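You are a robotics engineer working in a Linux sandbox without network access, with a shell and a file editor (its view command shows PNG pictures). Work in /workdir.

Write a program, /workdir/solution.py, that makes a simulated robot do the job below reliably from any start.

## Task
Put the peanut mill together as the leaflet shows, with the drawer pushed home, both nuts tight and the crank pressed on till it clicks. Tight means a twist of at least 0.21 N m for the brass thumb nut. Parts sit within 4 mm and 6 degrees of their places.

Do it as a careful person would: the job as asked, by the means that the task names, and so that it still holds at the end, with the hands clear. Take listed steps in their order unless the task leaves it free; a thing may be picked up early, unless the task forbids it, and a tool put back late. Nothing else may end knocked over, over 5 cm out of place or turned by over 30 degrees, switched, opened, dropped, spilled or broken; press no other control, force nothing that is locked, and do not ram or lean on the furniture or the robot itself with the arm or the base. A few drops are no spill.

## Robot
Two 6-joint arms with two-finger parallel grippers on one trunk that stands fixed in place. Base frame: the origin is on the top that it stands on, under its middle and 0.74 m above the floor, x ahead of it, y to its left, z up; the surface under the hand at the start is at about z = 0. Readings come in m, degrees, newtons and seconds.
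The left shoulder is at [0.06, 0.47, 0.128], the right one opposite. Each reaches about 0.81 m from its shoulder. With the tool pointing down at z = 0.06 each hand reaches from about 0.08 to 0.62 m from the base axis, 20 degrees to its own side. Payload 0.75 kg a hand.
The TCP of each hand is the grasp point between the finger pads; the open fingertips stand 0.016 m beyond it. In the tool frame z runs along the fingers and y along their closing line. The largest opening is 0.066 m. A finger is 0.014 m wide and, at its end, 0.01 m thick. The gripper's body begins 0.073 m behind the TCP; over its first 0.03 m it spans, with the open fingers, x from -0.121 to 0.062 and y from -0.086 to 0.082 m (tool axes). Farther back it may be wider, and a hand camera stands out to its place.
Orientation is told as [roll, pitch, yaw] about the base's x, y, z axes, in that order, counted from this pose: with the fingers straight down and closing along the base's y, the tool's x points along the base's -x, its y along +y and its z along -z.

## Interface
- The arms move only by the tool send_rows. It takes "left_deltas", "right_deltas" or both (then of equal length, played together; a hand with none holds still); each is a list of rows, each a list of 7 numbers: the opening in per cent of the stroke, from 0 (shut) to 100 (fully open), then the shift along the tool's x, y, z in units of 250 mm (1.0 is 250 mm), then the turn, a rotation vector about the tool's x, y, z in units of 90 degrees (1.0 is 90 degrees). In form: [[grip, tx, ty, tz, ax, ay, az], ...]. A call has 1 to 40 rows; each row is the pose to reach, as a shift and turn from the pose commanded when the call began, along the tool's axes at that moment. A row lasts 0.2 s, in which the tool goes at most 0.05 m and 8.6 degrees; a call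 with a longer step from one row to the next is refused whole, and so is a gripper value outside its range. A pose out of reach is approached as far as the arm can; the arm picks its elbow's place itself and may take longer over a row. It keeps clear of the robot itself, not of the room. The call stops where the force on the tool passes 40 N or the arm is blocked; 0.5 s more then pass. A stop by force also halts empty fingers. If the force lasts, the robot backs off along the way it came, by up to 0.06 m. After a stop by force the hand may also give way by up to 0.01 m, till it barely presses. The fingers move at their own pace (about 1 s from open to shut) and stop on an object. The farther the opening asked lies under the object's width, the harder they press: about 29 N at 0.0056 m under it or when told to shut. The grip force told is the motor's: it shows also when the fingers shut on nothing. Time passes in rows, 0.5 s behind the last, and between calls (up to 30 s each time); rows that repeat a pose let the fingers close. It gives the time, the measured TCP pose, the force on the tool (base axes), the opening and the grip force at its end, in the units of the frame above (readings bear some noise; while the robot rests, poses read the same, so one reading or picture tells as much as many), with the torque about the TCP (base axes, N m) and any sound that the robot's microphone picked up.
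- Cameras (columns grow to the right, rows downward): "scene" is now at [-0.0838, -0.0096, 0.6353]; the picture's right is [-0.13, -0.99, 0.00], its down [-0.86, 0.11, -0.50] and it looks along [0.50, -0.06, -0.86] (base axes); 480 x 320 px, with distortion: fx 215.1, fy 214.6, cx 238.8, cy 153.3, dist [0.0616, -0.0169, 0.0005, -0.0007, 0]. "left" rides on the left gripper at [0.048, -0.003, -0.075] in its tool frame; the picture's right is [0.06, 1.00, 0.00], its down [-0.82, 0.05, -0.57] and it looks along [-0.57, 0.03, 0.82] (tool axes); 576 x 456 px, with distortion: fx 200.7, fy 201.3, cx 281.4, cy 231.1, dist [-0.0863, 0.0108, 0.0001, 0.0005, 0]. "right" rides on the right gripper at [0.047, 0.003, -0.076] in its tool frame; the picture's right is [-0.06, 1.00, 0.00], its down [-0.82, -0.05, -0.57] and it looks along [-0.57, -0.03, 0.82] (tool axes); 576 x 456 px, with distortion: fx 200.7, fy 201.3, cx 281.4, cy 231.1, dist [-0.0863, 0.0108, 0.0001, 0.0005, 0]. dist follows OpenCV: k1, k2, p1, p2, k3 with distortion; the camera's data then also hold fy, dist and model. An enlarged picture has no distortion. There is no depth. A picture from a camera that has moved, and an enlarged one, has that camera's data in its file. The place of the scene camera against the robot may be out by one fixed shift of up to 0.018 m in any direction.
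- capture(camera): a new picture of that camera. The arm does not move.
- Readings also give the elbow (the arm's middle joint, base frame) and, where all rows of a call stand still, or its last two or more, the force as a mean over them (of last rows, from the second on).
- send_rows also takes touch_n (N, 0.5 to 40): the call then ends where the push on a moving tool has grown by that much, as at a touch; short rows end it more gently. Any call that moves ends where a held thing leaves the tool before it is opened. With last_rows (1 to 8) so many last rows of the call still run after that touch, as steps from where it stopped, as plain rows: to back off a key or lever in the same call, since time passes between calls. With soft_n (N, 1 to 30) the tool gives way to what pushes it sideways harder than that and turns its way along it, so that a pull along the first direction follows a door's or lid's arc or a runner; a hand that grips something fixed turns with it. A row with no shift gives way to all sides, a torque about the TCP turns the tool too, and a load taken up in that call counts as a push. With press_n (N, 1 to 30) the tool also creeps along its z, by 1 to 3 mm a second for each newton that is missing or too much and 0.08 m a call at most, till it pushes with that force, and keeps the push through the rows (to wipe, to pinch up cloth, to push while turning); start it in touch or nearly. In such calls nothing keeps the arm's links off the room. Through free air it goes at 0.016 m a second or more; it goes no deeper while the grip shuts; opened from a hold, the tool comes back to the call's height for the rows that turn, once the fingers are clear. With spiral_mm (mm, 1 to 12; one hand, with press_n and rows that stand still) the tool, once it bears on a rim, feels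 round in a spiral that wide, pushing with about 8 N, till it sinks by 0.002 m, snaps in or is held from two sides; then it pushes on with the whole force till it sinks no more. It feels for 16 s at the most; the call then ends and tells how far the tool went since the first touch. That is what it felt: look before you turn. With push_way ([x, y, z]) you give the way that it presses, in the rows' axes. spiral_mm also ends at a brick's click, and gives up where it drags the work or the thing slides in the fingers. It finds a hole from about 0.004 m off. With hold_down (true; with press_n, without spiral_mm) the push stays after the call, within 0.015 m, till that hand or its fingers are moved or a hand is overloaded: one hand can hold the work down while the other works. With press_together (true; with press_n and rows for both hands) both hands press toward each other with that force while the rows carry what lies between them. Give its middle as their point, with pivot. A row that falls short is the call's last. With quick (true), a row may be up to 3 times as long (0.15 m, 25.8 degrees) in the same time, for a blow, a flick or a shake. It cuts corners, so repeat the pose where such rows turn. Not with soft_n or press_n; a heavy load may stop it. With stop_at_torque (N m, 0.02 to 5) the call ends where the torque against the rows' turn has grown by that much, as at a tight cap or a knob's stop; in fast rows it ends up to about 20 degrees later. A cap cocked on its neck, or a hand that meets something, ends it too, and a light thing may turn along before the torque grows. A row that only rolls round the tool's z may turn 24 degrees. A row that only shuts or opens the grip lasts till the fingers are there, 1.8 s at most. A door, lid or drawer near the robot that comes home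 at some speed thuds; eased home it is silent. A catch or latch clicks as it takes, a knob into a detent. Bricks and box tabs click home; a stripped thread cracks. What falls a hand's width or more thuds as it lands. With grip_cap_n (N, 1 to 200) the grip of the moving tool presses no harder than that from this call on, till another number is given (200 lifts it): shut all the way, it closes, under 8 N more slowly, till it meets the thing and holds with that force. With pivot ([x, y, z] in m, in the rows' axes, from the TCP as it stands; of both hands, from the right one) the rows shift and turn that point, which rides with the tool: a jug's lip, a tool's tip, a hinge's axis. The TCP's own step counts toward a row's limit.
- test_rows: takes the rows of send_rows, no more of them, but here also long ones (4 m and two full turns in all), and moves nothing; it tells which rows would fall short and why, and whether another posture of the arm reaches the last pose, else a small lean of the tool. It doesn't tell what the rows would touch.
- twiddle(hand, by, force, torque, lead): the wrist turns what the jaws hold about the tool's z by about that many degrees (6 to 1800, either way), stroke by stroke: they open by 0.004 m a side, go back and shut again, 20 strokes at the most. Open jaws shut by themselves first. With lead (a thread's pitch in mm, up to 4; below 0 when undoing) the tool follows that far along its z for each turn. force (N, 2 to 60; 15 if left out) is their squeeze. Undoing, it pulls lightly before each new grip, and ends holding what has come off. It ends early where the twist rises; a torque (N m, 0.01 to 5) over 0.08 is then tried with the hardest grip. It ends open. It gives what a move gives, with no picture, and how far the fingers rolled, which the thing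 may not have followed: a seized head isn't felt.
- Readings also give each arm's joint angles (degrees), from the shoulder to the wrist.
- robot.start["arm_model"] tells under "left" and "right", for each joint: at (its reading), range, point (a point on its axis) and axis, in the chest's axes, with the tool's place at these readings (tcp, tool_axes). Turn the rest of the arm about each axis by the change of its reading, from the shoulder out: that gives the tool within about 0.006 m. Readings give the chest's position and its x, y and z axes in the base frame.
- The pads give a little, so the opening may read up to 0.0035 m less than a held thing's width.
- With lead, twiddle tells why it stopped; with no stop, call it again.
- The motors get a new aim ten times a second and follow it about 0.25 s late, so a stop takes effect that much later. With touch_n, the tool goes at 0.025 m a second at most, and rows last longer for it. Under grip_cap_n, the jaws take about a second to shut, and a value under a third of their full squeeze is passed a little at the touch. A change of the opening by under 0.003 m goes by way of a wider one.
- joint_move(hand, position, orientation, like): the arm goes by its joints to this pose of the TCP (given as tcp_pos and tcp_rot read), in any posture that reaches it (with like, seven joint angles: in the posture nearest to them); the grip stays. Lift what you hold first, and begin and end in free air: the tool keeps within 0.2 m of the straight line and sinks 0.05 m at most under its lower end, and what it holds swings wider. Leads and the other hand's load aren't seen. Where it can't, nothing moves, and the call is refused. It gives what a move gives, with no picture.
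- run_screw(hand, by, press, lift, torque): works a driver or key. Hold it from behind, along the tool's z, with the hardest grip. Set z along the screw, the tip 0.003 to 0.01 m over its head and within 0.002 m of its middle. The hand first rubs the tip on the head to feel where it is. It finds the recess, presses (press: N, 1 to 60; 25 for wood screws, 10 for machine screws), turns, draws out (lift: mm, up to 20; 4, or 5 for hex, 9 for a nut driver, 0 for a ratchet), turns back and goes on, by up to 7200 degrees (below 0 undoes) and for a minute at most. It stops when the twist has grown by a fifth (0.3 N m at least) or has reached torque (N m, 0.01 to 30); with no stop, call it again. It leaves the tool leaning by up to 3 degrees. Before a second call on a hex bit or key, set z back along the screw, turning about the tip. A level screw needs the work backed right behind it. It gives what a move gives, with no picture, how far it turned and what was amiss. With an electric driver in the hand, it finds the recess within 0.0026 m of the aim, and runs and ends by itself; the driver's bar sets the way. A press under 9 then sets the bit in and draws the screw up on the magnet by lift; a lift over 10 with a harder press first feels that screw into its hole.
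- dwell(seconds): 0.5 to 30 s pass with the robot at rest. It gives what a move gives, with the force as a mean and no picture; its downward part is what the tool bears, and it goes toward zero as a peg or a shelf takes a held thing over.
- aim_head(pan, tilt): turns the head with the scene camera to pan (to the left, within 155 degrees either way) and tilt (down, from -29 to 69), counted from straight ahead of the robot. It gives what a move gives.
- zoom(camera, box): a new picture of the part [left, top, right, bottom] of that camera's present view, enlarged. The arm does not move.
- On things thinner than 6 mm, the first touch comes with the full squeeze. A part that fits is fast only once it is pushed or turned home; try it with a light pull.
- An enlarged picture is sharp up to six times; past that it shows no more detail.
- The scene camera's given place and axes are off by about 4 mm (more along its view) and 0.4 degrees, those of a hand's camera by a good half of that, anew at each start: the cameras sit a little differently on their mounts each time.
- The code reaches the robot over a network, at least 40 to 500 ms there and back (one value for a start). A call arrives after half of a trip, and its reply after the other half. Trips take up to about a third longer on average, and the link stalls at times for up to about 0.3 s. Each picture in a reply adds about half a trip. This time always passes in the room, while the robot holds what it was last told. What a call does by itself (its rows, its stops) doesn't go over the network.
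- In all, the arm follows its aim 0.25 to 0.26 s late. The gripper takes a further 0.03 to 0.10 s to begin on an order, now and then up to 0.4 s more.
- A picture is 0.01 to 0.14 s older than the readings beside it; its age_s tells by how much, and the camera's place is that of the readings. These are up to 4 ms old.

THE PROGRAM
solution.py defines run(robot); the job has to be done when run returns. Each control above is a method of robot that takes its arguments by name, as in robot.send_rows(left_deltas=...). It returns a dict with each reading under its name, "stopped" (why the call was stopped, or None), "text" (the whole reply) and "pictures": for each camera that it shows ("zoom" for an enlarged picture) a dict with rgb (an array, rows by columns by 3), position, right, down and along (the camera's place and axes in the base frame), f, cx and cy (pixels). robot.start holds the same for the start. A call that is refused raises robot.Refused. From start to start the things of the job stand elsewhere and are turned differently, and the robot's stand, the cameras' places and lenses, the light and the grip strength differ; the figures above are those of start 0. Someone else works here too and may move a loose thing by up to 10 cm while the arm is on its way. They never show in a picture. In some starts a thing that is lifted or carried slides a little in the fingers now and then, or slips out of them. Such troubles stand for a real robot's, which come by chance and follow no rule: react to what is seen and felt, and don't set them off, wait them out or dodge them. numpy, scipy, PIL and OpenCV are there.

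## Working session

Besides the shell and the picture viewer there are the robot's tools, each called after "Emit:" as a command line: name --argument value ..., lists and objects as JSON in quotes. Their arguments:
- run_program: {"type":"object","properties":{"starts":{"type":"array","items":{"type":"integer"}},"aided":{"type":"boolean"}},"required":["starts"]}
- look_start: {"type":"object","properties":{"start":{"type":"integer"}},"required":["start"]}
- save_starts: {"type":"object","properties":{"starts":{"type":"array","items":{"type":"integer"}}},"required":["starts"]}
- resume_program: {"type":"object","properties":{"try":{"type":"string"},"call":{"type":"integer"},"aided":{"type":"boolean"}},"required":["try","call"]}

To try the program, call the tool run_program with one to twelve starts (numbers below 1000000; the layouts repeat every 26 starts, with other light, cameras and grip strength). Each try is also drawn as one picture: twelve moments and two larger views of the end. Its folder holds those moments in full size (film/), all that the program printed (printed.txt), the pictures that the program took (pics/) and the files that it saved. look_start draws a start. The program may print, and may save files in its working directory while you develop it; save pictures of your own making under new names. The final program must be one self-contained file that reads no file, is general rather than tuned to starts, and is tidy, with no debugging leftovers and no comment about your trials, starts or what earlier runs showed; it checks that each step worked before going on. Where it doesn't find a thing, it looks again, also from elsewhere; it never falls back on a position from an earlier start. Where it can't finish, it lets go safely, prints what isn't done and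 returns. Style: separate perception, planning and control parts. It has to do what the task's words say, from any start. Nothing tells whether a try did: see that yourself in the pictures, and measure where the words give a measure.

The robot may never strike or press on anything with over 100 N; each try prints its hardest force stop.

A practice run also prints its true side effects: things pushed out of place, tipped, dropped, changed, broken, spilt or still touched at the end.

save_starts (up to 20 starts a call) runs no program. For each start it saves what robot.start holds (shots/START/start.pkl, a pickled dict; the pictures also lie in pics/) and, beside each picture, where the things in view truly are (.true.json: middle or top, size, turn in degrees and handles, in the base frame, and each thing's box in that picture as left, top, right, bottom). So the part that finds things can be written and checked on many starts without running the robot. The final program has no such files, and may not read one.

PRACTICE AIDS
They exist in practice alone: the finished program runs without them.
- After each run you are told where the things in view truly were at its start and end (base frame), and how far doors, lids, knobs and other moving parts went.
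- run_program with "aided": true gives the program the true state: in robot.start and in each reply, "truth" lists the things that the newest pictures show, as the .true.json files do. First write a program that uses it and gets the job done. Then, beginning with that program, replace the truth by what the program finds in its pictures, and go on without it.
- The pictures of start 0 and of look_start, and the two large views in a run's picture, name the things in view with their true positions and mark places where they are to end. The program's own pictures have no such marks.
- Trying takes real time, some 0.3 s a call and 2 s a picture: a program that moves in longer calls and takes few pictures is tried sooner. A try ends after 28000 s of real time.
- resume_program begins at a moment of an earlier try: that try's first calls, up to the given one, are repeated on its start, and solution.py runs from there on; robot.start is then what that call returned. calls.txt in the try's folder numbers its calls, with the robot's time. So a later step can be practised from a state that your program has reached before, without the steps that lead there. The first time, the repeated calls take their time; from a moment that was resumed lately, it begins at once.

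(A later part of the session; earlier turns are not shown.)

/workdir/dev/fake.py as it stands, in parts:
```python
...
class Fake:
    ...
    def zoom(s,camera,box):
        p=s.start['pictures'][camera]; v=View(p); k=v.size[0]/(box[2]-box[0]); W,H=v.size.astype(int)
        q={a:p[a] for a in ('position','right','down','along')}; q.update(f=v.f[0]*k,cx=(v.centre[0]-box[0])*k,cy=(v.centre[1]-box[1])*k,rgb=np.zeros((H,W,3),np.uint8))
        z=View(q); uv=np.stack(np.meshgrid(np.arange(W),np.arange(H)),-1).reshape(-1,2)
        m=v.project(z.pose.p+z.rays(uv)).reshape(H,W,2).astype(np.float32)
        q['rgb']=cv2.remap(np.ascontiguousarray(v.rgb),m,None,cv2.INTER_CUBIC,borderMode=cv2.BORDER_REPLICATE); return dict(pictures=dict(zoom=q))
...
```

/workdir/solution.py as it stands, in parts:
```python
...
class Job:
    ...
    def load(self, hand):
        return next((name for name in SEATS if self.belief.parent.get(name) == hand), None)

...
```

View /tmp/m.png

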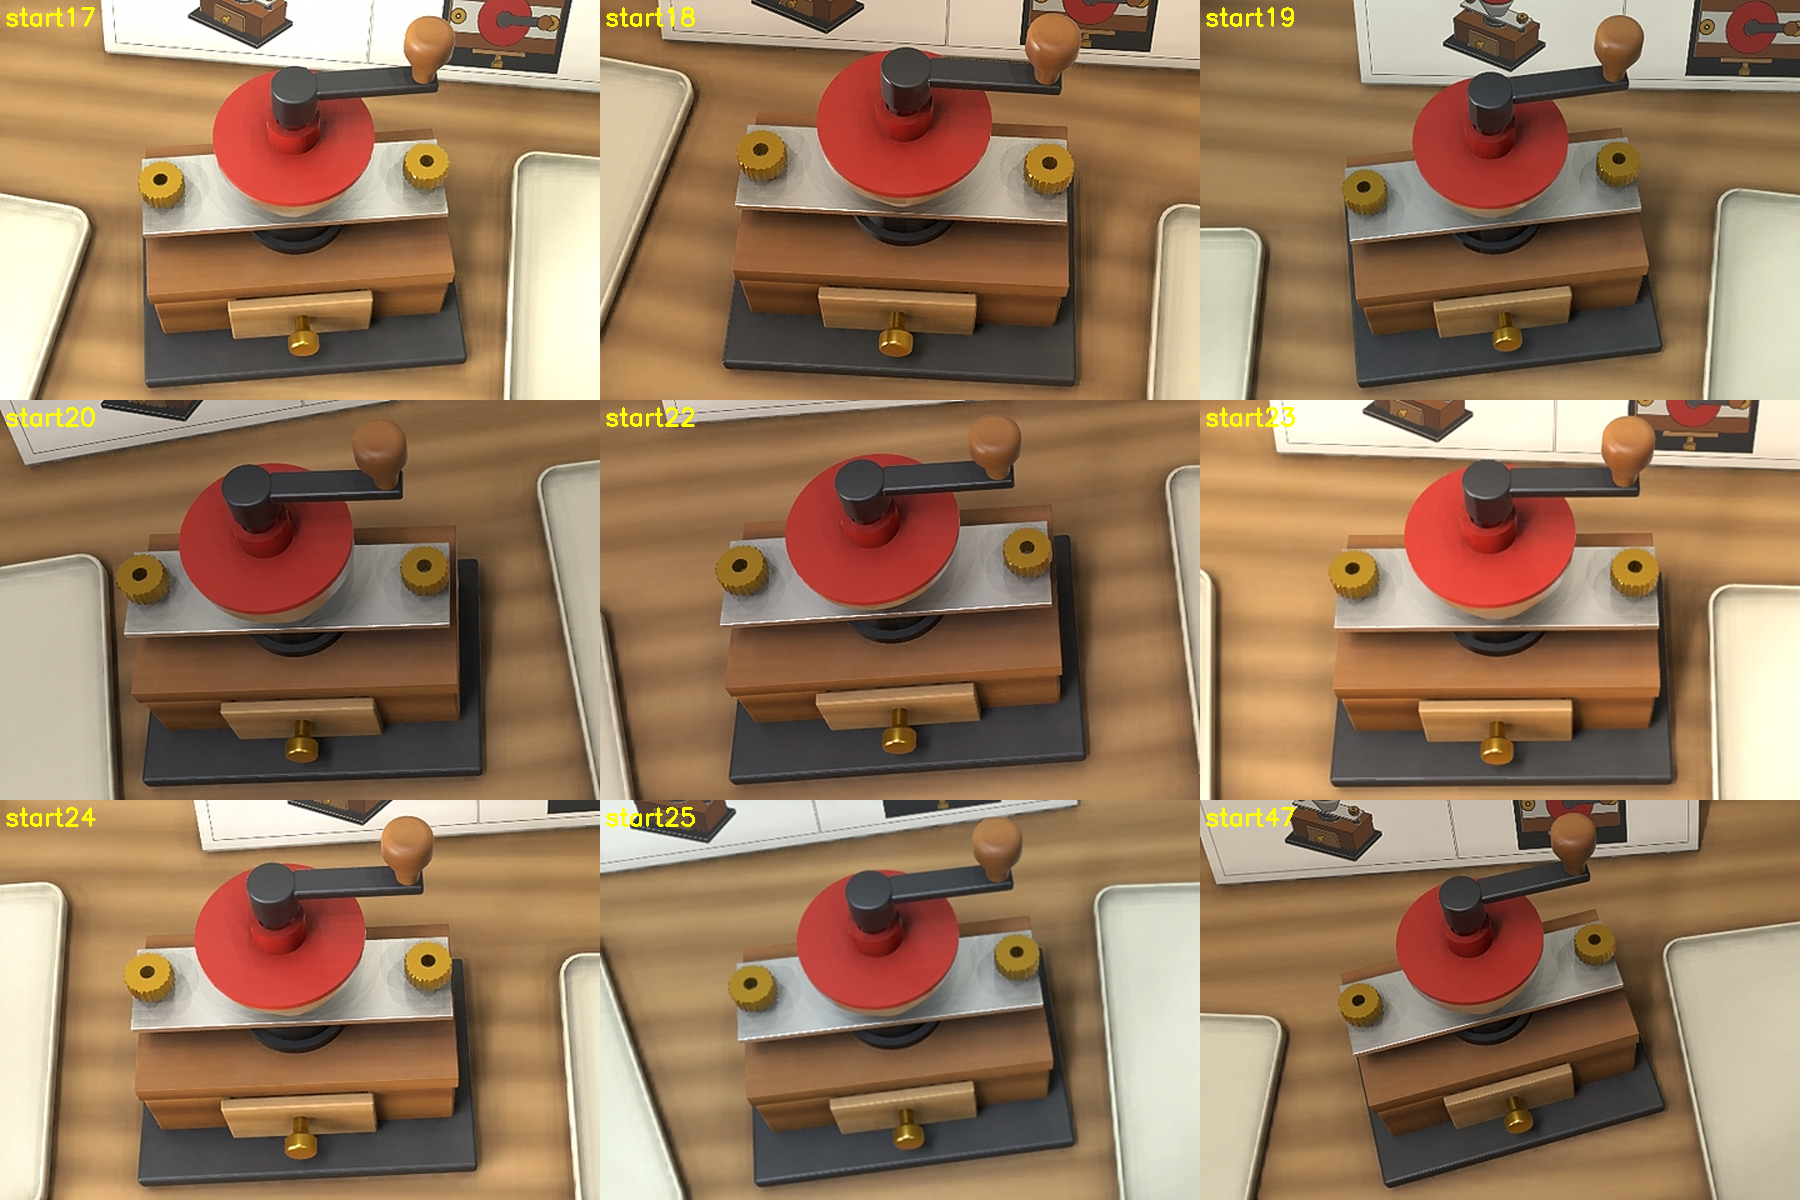

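Emit:
run_program --starts '[5000,5006,5021,5035,5055]'

```text
start 5000: the program ran to its end; ended at 940 s after 288 calls; force stops 0; side effects: none; picture: runs/059_start5000/film.png
truly, at the start (base frame, m): peanut mill body middle [0.241, 0.064, 0.063], turned -96.0 degrees; mill drawer middle [0.128, 0.303, 0.027], turned -88.0 degrees; grinding ring middle [0.07, -0.163, 0.015], turned -85.0 degrees; grinding spindle middle [0.18, -0.304, 0.063], turned -85.0 degrees; mill hopper middle [0.272, -0.206, 0.032], turned -85.0 degrees; hopper cover middle [0.17, -0.184, 0.017], turned -85.0 degrees; brass thumb nut middle [0.01, 0.33, 0.013], turned -88.0 degrees; brass thumb nut middle [0.012, 0.266, 0.013], turned -88.0 degrees; mill crank middle [0.087, -0.279, 0.031], turned -85.0 degrees; peanut mill leaflet middle [0.513, 0.001, 0.133], turned -92.0 degrees; mill parts tray middle [0.173, -0.224, 0.017], turned -85.0 degrees; large pastry sheet middle [0.444, -0.42, 0.016]; blue pastry board middle [0.48, -0.42, 0.008], turned -90.0 degrees; drawer tray middle [0.096, 0.302, 0.007], turned -88.0 degrees
truly, at the end (base frame, m): peanut mill body middle [0.241, 0.064, 0.063], turned -96.0 degrees; mill drawer middle [0.229, 0.066, 0.037], turned -96.0 degrees; grinding ring middle [0.252, 0.062, 0.085], turned -15.0 degrees; grinding spindle middle [0.251, 0.062, 0.135], turned -135.0 degrees; mill hopper middle [0.252, 0.063, 0.124], turned -96.0 degrees; hopper cover middle [0.251, 0.062, 0.158], turned -16.0 degrees; brass thumb nut middle [0.242, -0.019, 0.11], turned -102.0 degrees; brass thumb nut middle [0.26, 0.144, 0.11], turned -173.0 degrees; mill crank middle [0.247, 0.025, 0.206], turned -95.0 degrees; large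 pastry sheet middle [0.444, -0.42, 0.016]; finished pastry roll middle [0.464, 0.44, 0.014], turned -87.0 degrees; blue pastry board middle [0.48, -0.42, 0.008], turned -90.0 degrees; mill parts tray middle [0.173, -0.224, 0.017], turned -85.0 degrees; small brown tray middle [0.495, 0.44, 0.011], turned -90.0 degrees; drawer tray middle [0.096, 0.302, 0.007], turned -88.0 degrees; finished pastry roll middle [0.522, 0.44, 0.014], turned -94.0 degrees
The mill is put together.

start 5006: the program ran to its end; ended at 874 s after 283 calls; force stops 0; side effects: none; picture: runs/059_start5006/film.png
truly, at the start (base frame, m): peanut mill body middle [0.215, 0.056, 0.063], turned -102.0 degrees; mill drawer middle [0.206, 0.276, 0.027], turned -93.0 degrees; grinding ring middle [0.052, -0.17, 0.015], turned -90.0 degrees; grinding spindle middle [0.15, -0.32, 0.063], turned -90.0 degrees; mill hopper middle [0.25, -0.23, 0.032], turned -90.0 degrees; hopper cover middle [0.15, -0.2, 0.017], turned -90.0 degrees; brass thumb nut middle [0.091, 0.314, 0.013], turned -93.0 degrees; brass thumb nut middle [0.087, 0.25, 0.013], turned -93.0 degrees; mill crank middle [0.06, -0.287, 0.031], turned -90.0 degrees; finished pastry roll middle [0.465, 0.44, 0.014], turned -87.0 degrees; large pastry sheet middle [0.444, -0.42, 0.016]; small brown tray middle [0.495, 0.44, 0.011], turned -90.0 degrees; finished pastry roll middle [0.523, 0.44, 0.014], turned -94.0 degrees; blue pastry board middle [0.48, -0.42, 0.008], turned -90.0 degrees; mill parts tray middle [0.15, -0.24, 0.017], turned -90.0 degrees; drawer tray middle [0.174, 0.277, 0.007], turned -93.0 degrees
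truly, at the end (base frame, m): peanut mill body middle [0.215, 0.056, 0.063], turned -102.0 degrees; mill drawer middle [0.203, 0.06, 0.037], turned -102.0 degrees; grinding ring middle [0.225, 0.055, 0.085], turned -17.0 degrees; grinding spindle middle [0.225, 0.054, 0.135], turned 166.0 degrees; mill hopper middle [0.224, 0.055, 0.124], turned -102.0 degrees; hopper cover middle [0.225, 0.054, 0.158], turned -17.0 degrees; brass thumb nut middle [0.208, -0.026, 0.11], turned 88.0 degrees; brass thumb nut middle [0.242, 0.134, 0.11], turned 177.0 degrees; mill crank middle [0.217, 0.018, 0.207], turned -102.0 degrees; large pastry sheet middle [0.444, -0.42, 0.016]; finished pastry roll middle [0.465, 0.44, 0.014], turned -87.0 degrees; drawer tray middle [0.174, 0.277, 0.007], turned -93.0 degrees; blue pastry board middle [0.48, -0.42, 0.008], turned -90.0 degrees; mill parts tray middle [0.15, -0.24, 0.017], turned -90.0 degrees; small brown tray middle [0.495, 0.44, 0.011], turned -90.0 degrees; finished pastry roll middle [0.523, 0.44, 0.014], turned -94.0 degrees
The mill is put together.

start 5021: the program ran to its end; ended at 1075 s after 325 calls; force stops 0; side effects: none; picture: runs/059_start5021/film.png
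truly, at the start (base frame, m): peanut mill body middle [0.226, 0.03, 0.063], turned -95.0 degrees; mill drawer middle [0.129, 0.293, 0.027], turned -90.0 degrees; grinding ring middle [0.052, -0.17, 0.015], turned -90.0 degrees; grinding spindle middle [0.15, -0.32, 0.063], turned -90.0 degrees; mill hopper middle [0.25, -0.23, 0.032], turned -90.0 degrees; hopper cover middle [0.15, -0.2, 0.017], turned -90.0 degrees; brass thumb nut middle [0.012, 0.324, 0.013], turned -90.0 degrees; brass thumb nut middle [0.012, 0.26, 0.013], turned -90.0 degrees; mill crank middle [0.06, -0.287, 0.031], turned -90.0 degrees; finished pastry roll middle [0.464, 0.44, 0.014], turned -87.0 degrees; small brown tray middle [0.495, 0.44, 0.011], turned -90.0 degrees; finished pastry roll middle [0.522, 0.44, 0.014], turned -94.0 degrees; mill parts tray middle [0.15, -0.24, 0.017], turned -90.0 degrees; large pastry sheet middle [0.444, -0.42, 0.016]; blue pastry board middle [0.48, -0.42, 0.008], turned -90.0 degrees; peanut mill leaflet middle [0.506, 0.03, 0.133], turned -85.0 degrees
truly, at the end (base frame, m): peanut mill body middle [0.226, 0.03, 0.063], turned -95.0 degrees; mill drawer middle [0.214, 0.033, 0.037], turned -95.0 degrees; grinding ring middle [0.236, 0.031, 0.085], turned -22.0 degrees; grinding spindle middle [0.236, 0.029, 0.135], turned 42.0 degrees; mill hopper middle [0.237, 0.03, 0.124], turned -95.0 degrees; hopper cover middle [0.236, 0.029, 0.158], turned -19.0 degrees; brass thumb nut middle [0.229, -0.052, 0.11], turned 21.0 degrees; brass thumb nut middle [0.243, 0.111, 0.11], turned -161.0 degrees; mill crank middle [0.234, -0.007, 0.206], turned -94.0 degrees; large pastry sheet middle [0.444, -0.42, 0.016]; finished pastry roll middle [0.464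, 0.44, 0.014], turned -87.0 degrees; blue pastry board middle [0.48, -0.42, 0.008], turned -90.0 degrees; mill parts tray middle [0.15, -0.24, 0.017], turned -90.0 degrees; small brown tray middle [0.495, 0.44, 0.011], turned -90.0 degrees; finished pastry roll middle [0.522, 0.44, 0.014], turned -94.0 degrees; drawer tray middle [0.097, 0.293, 0.007], turned -90.0 degrees
The mill is put together.

start 5035: the program ran to its end; ended at 912 s after 279 calls; force stops 0; side effects: none; picture: runs/059_start5035/film.png
truly, at the start (base frame, m): peanut mill body middle [0.234, 0.042, 0.063], turned -80.0 degrees; mill drawer middle [0.178, 0.28, 0.027], turned -96.0 degrees; grinding ring middle [0.095, -0.17, 0.015], turned -91.0 degrees; grinding spindle middle [0.191, -0.322, 0.063], turned -91.0 degrees; mill hopper middle [0.292, -0.234, 0.032], turned -91.0 degrees; hopper cover middle [0.193, -0.202, 0.017], turned -91.0 degrees; brass thumb nut middle [0.065, 0.324, 0.013], turned -96.0 degrees; brass thumb nut middle [0.058, 0.26, 0.013], turned -96.0 degrees; mill crank middle [0.101, -0.287, 0.031], turned -91.0 degrees; finished pastry roll middle [0.465, 0.44, 0.014], turned -87.0 degrees; small brown tray middle [0.495, 0.44, 0.011], turned -90.0 degrees; finished pastry roll middle [0.523, 0.44, 0.014], turned -94.0 degrees; mill parts tray middle [0.192, -0.242, 0.017], turned -91.0 degrees; peanut mill leaflet middle [0.514, 0.006, 0.133], turned -90.0 degrees; large pastry sheet middle [0.444, -0.42, 0.016]; blue pastry board middle [0.48, -0.42, 0.008], turned -90.0 degrees
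truly, at the end (base frame, m): peanut mill body middle [0.234, 0.042, 0.063], turned -80.0 degrees; mill drawer middle [0.222, 0.041, 0.037], turned -80.0 degrees; grinding ring middle [0.244, 0.044, 0.085], turned -20.0 degrees; grinding spindle middle [0.244, 0.043, 0.135], turned -140.0 degrees; mill hopper middle [0.245, 0.044, 0.124], turned -80.0 degrees; hopper cover middle [0.244, 0.043, 0.158], turned -21.0 degrees; brass thumb nut middle [0.258, -0.037, 0.11], turned -180.0 degrees; brass thumb nut middle [0.229, 0.125, 0.11], turned -166.0 degrees; mill crank middle [0.251, 0.007, 0.206], turned -80.0 degrees; large pastry sheet middle [0.444, -0.42, 0.016]; finished pastry roll middle [0.465, 0.44, 0.014], turned -87.0 degrees; mill parts tray middle [0.192, -0.242, 0.017], turned -91.0 degrees; blue pastry board middle [0.48, -0.42, 0.008], turned -90.0 degrees; drawer tray middle [0.146, 0.283, 0.007], turned -96.0 degrees; small brown tray middle [0.495, 0.44, 0.011], turned -90.0 degrees; finished pastry roll middle [0.523, 0.44, 0.014], turned -94.0 degrees
The mill is put together.

start 5055: the program ran to its end; ended at 1051 s after 296 calls; force stops 0; side effects: none; picture: runs/059_start5055/film.png
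truly, at the start (base frame, m): peanut mill body middle [0.227, 0.034, 0.063], turned -89.0 degrees; mill drawer middle [0.241, 0.302, 0.027], turned -99.0 degrees; grinding ring middle [0.057, -0.166, 0.015], turned -93.0 degrees; grinding spindle middle [0.148, -0.321, 0.063], turned -93.0 degrees; mill hopper middle [0.252, -0.235, 0.032], turned -93.0 degrees; hopper cover middle [0.153, -0.201, 0.017], turned -93.0 degrees; brass thumb nut middle [0.131, 0.353, 0.013], turned -99.0 degrees; brass thumb nut middle [0.12, 0.289, 0.013], turned -99.0 degrees; mill crank middle [0.059, -0.283, 0.031], turned -93.0 degrees; finished pastry roll middle [0.465, 0.44, 0.014], turned -87.0 degrees; small brown tray middle [0.495, 0.44, 0.011], turned -90.0 degrees; finished pastry roll middle [0.523, 0.44, 0.014], turned -94.0 degrees; mill parts tray middle [0.152, -0.241, 0.017], turned -93.0 degrees; large pastry sheet middle [0.444, -0.42, 0.016]; blue pastry board middle [0.48, -0.42, 0.008], turned -90.0 degrees; drawer tray middle [0.209, 0.307, 0.007], turned -99.0 degrees
truly, at the end (base frame, m): peanut mill body middle [0.227, 0.034, 0.063], turned -89.0 degrees; mill drawer middle [0.215, 0.033, 0.037], turned -89.0 degrees; grinding ring middle [0.238, 0.034, 0.085], turned -23.0 degrees; grinding spindle middle [0.237, 0.035, 0.135], turned 38.0 degrees; mill hopper middle [0.238, 0.035, 0.124], turned -89.0 degrees; hopper cover middle [0.237, 0.035, 0.158], turned -22.0 degrees; brass thumb nut middle [0.239, -0.048, 0.11], turned -5.0 degrees; brass thumb nut middle [0.236, 0.116, 0.11], turned -173.0 degrees; mill crank middle [0.238, -0.001, 0.207], turned -89.0 degrees; drawer tray middle [0.209, 0.307, 0.007], turned -99.0 degrees; large pastry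 sheet middle [0.444, -0.42, 0.016]; finished pastry roll middle [0.465, 0.44, 0.014], turned -87.0 degrees; mill parts tray middle [0.152, -0.241, 0.017], turned -93.0 degrees; blue pastry board middle [0.48, -0.42, 0.008], turned -90.0 degrees; small brown tray middle [0.495, 0.44, 0.011], turned -90.0 degrees; finished pastry roll middle [0.523, 0.44, 0.014], turned -94.0 degrees
The mill is put together.
```

```bash
cd /workdir; cmp solution.py dev_bak12/solution.py && echo same; cat > /tmp/a.py <<'E'
import cv2,numpy as np,glob,json
rs=sorted(glob.glob('/workdir/runs/058_*')+glob.glob('/workdir/runs/059_*'))
for r in rs:
    out=[]
    for f in sorted(glob.glob(r+'/pics/*zoom.json')):
        j=json.load(open(f))
        if j['position'][2]>.55 and j['f']<560: out.append(f.split('/')[-1][:3])
    print(r.split('/')[-1],len(glob.glob(r+'/pics/*zoom.json')),'wide scene views:',out)
M=np.zeros((2*400,3*600,3),np.uint8)
for k,r in enumerate(rs[5:]):
    f=sorted(glob.glob(r+'/pics/*zoom.png'))[-1]
    i=cv2.resize(cv2.imread(f),(600,400),interpolation=cv2.INTER_CUBIC); cv2.putText(i,r[-4:],(5,25),0,.8,(0,255,255),2); a,c=divmod(k,3); M[a*400:a*400+400,c*600:c*600+600]=i
cv2.imwrite('/tmp/m.png',M)
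E
python3 /tmp/a.py; grep -n -i 'open(\|trial\|debug\|truth\|start [0-9]\|imwrite\|print(' solution.py
```

```text
same
058_start22 83 wide scene views: ['001', '002']
058_start23 81 wide scene views: ['001', '002']
058_start24 85 wide scene views: ['001', '002', '201', '202']
058_start25 81 wide scene views: ['001', '002']
058_start47 87 wide scene views: ['001', '002']
059_start5000 86 wide scene views: ['001', '002', '226', '227']
059_start5006 82 wide scene views: ['001', '002']
059_start5021 94 wide scene views: ['001', '002', '239', '240']
059_start5035 83 wide scene views: ['001', '002']
059_start5055 89 wide scene views: ['001', '002', '158', '159', '219', '220']
2263:            print(f"Fitted, but not seen in place: {', '.join(doubtful)}" if doubtful else "The mill is put together.")
2265:            print(f"Stopped: {trouble}. Not fitted:", ", ".join(name for name in steps if name not in self.done))
```

View /tmp/m.png

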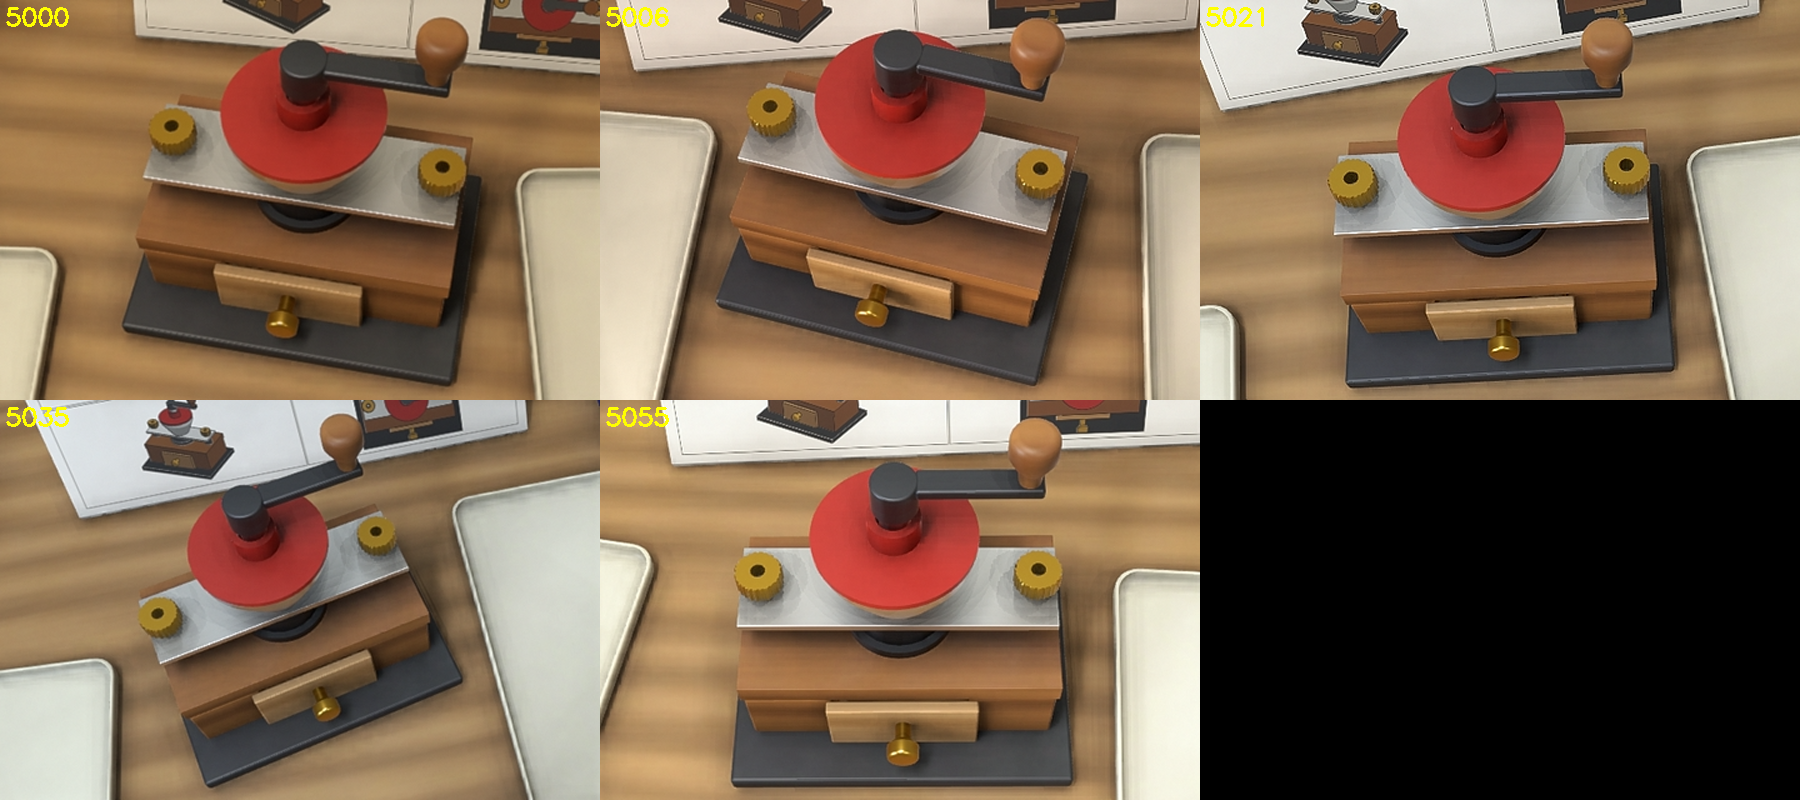

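```bash
cd /workdir; cat > /tmp/a.py <<'E'
import cv2,numpy as np,glob,json
cases=[('058_start24',201),('059_start5000',226),('059_start5021',239),('059_start5055',158),('059_start5055',219)]
M=np.zeros((5*250,7*330,3),np.uint8)
for a,(r,n) in enumerate(cases):
    fs=sorted(glob.glob(f'/workdir/runs/{r}/pics/*zoom.png')); k=[int(f.split('/')[-1][:3]) for f in fs].index(n)
    for c,f in enumerate(fs[k-4:k+3]):
        i=cv2.resize(cv2.imread(f),(330,250),interpolation=cv2.INTER_AREA); cv2.putText(i,r[9:]+':'+f.split('/')[-1][:3],(5,20),0,.6,(0,0,255),2); M[a*250:a*250+250,c*330:c*330+330]=i
cv2.imwrite('/tmp/m.png',M)
E
python3 /tmp/a.py; ls -d runs/*/ | wc -l; grep -L xxxx /dev/null; for d in runs/0[0-5]*; do :; done
```

```text
157
/dev/null
```

View /tmp/m.png

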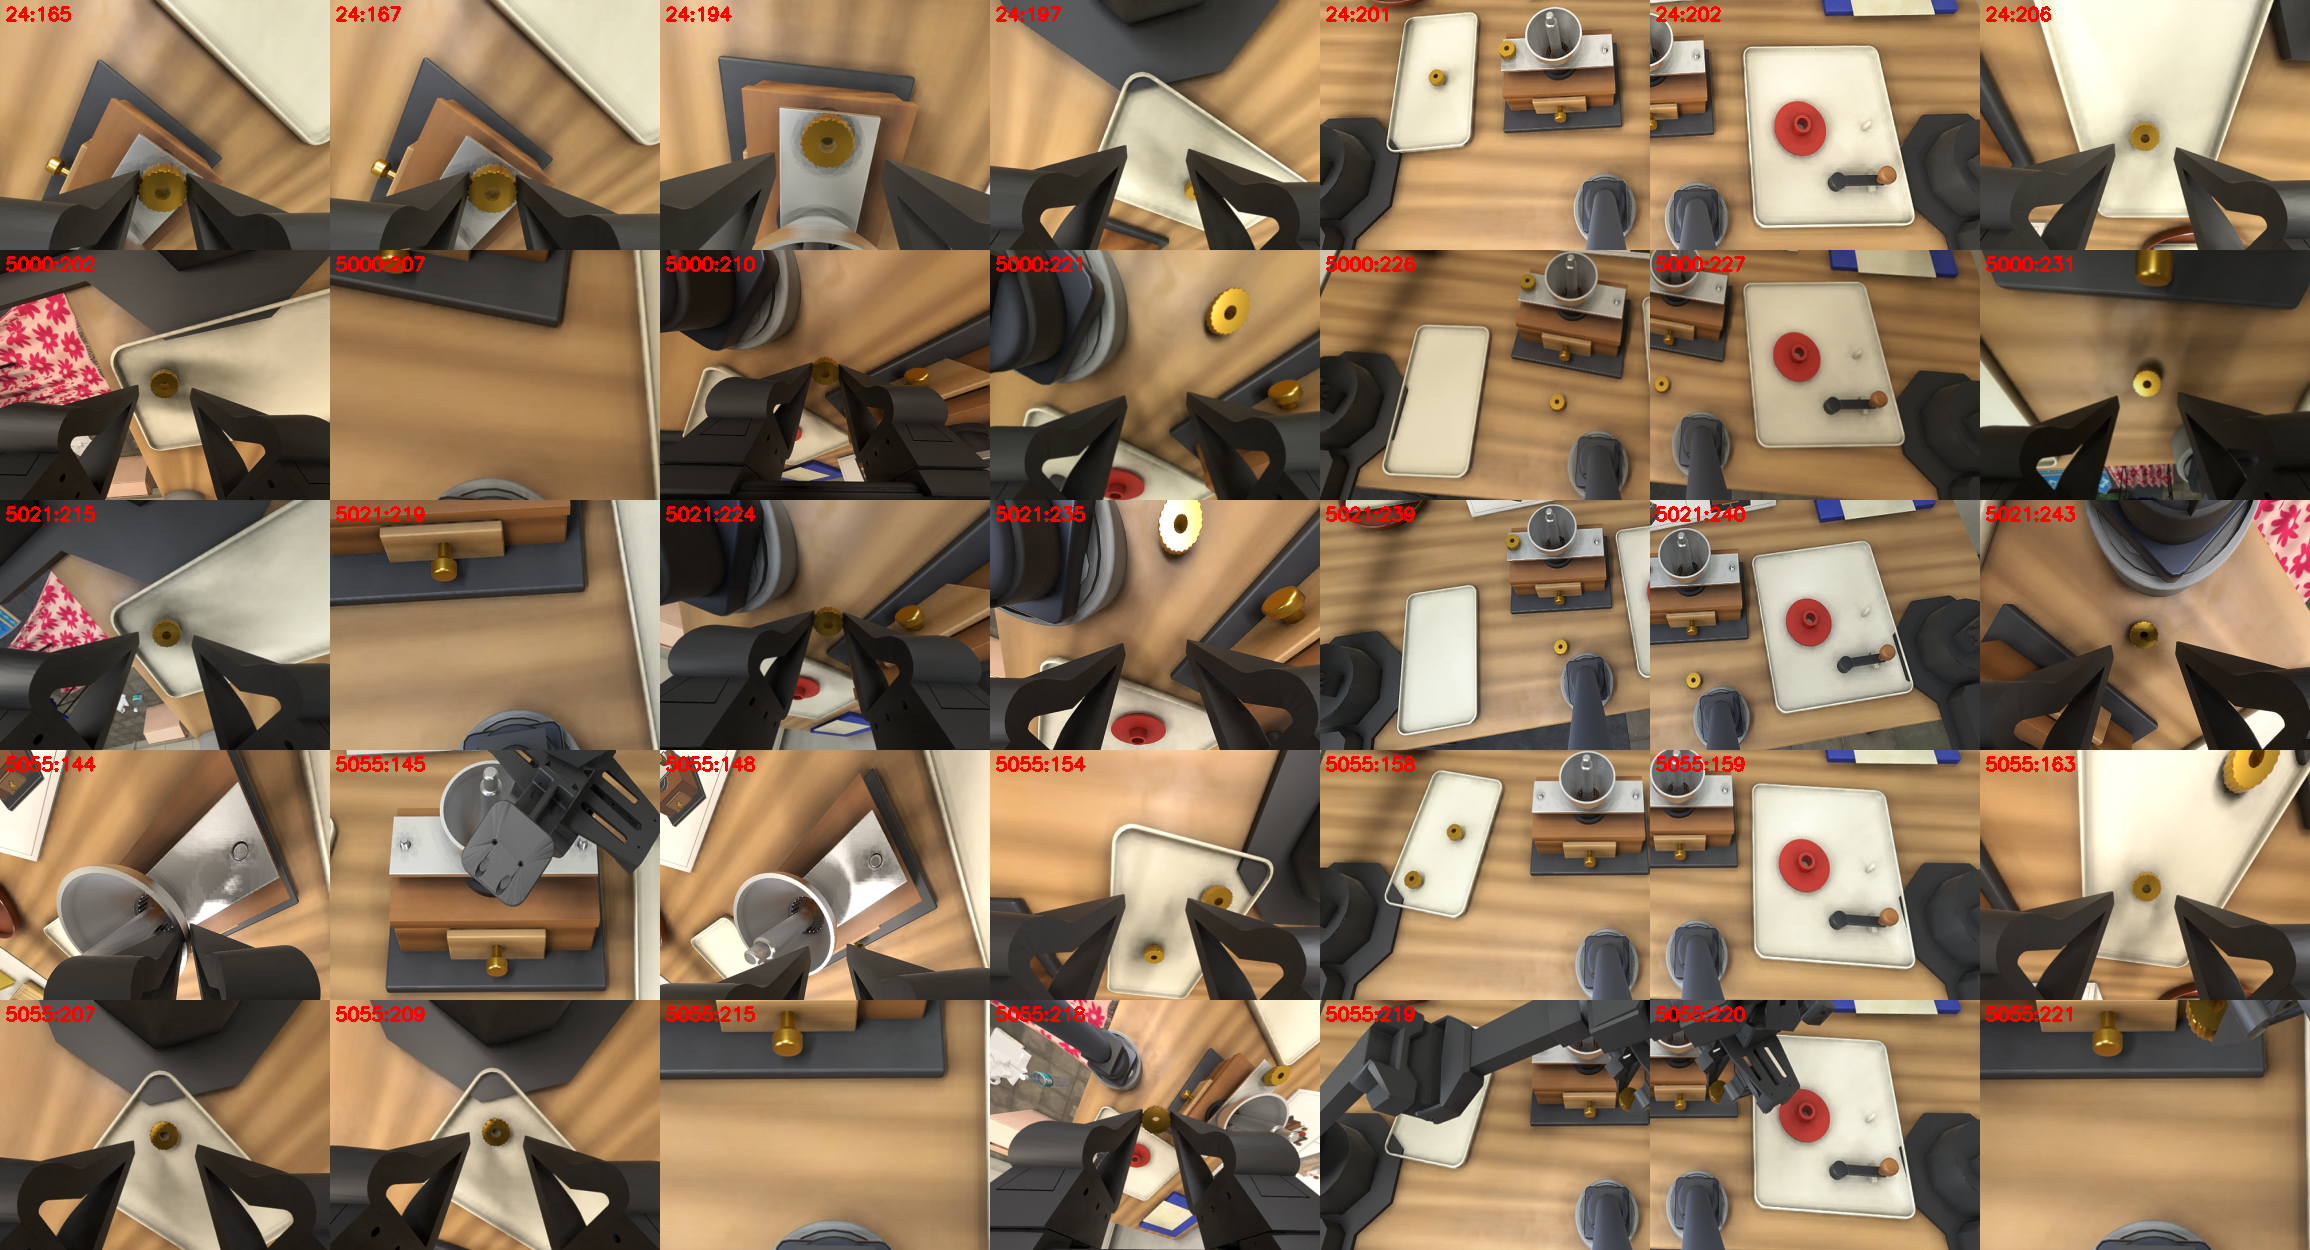

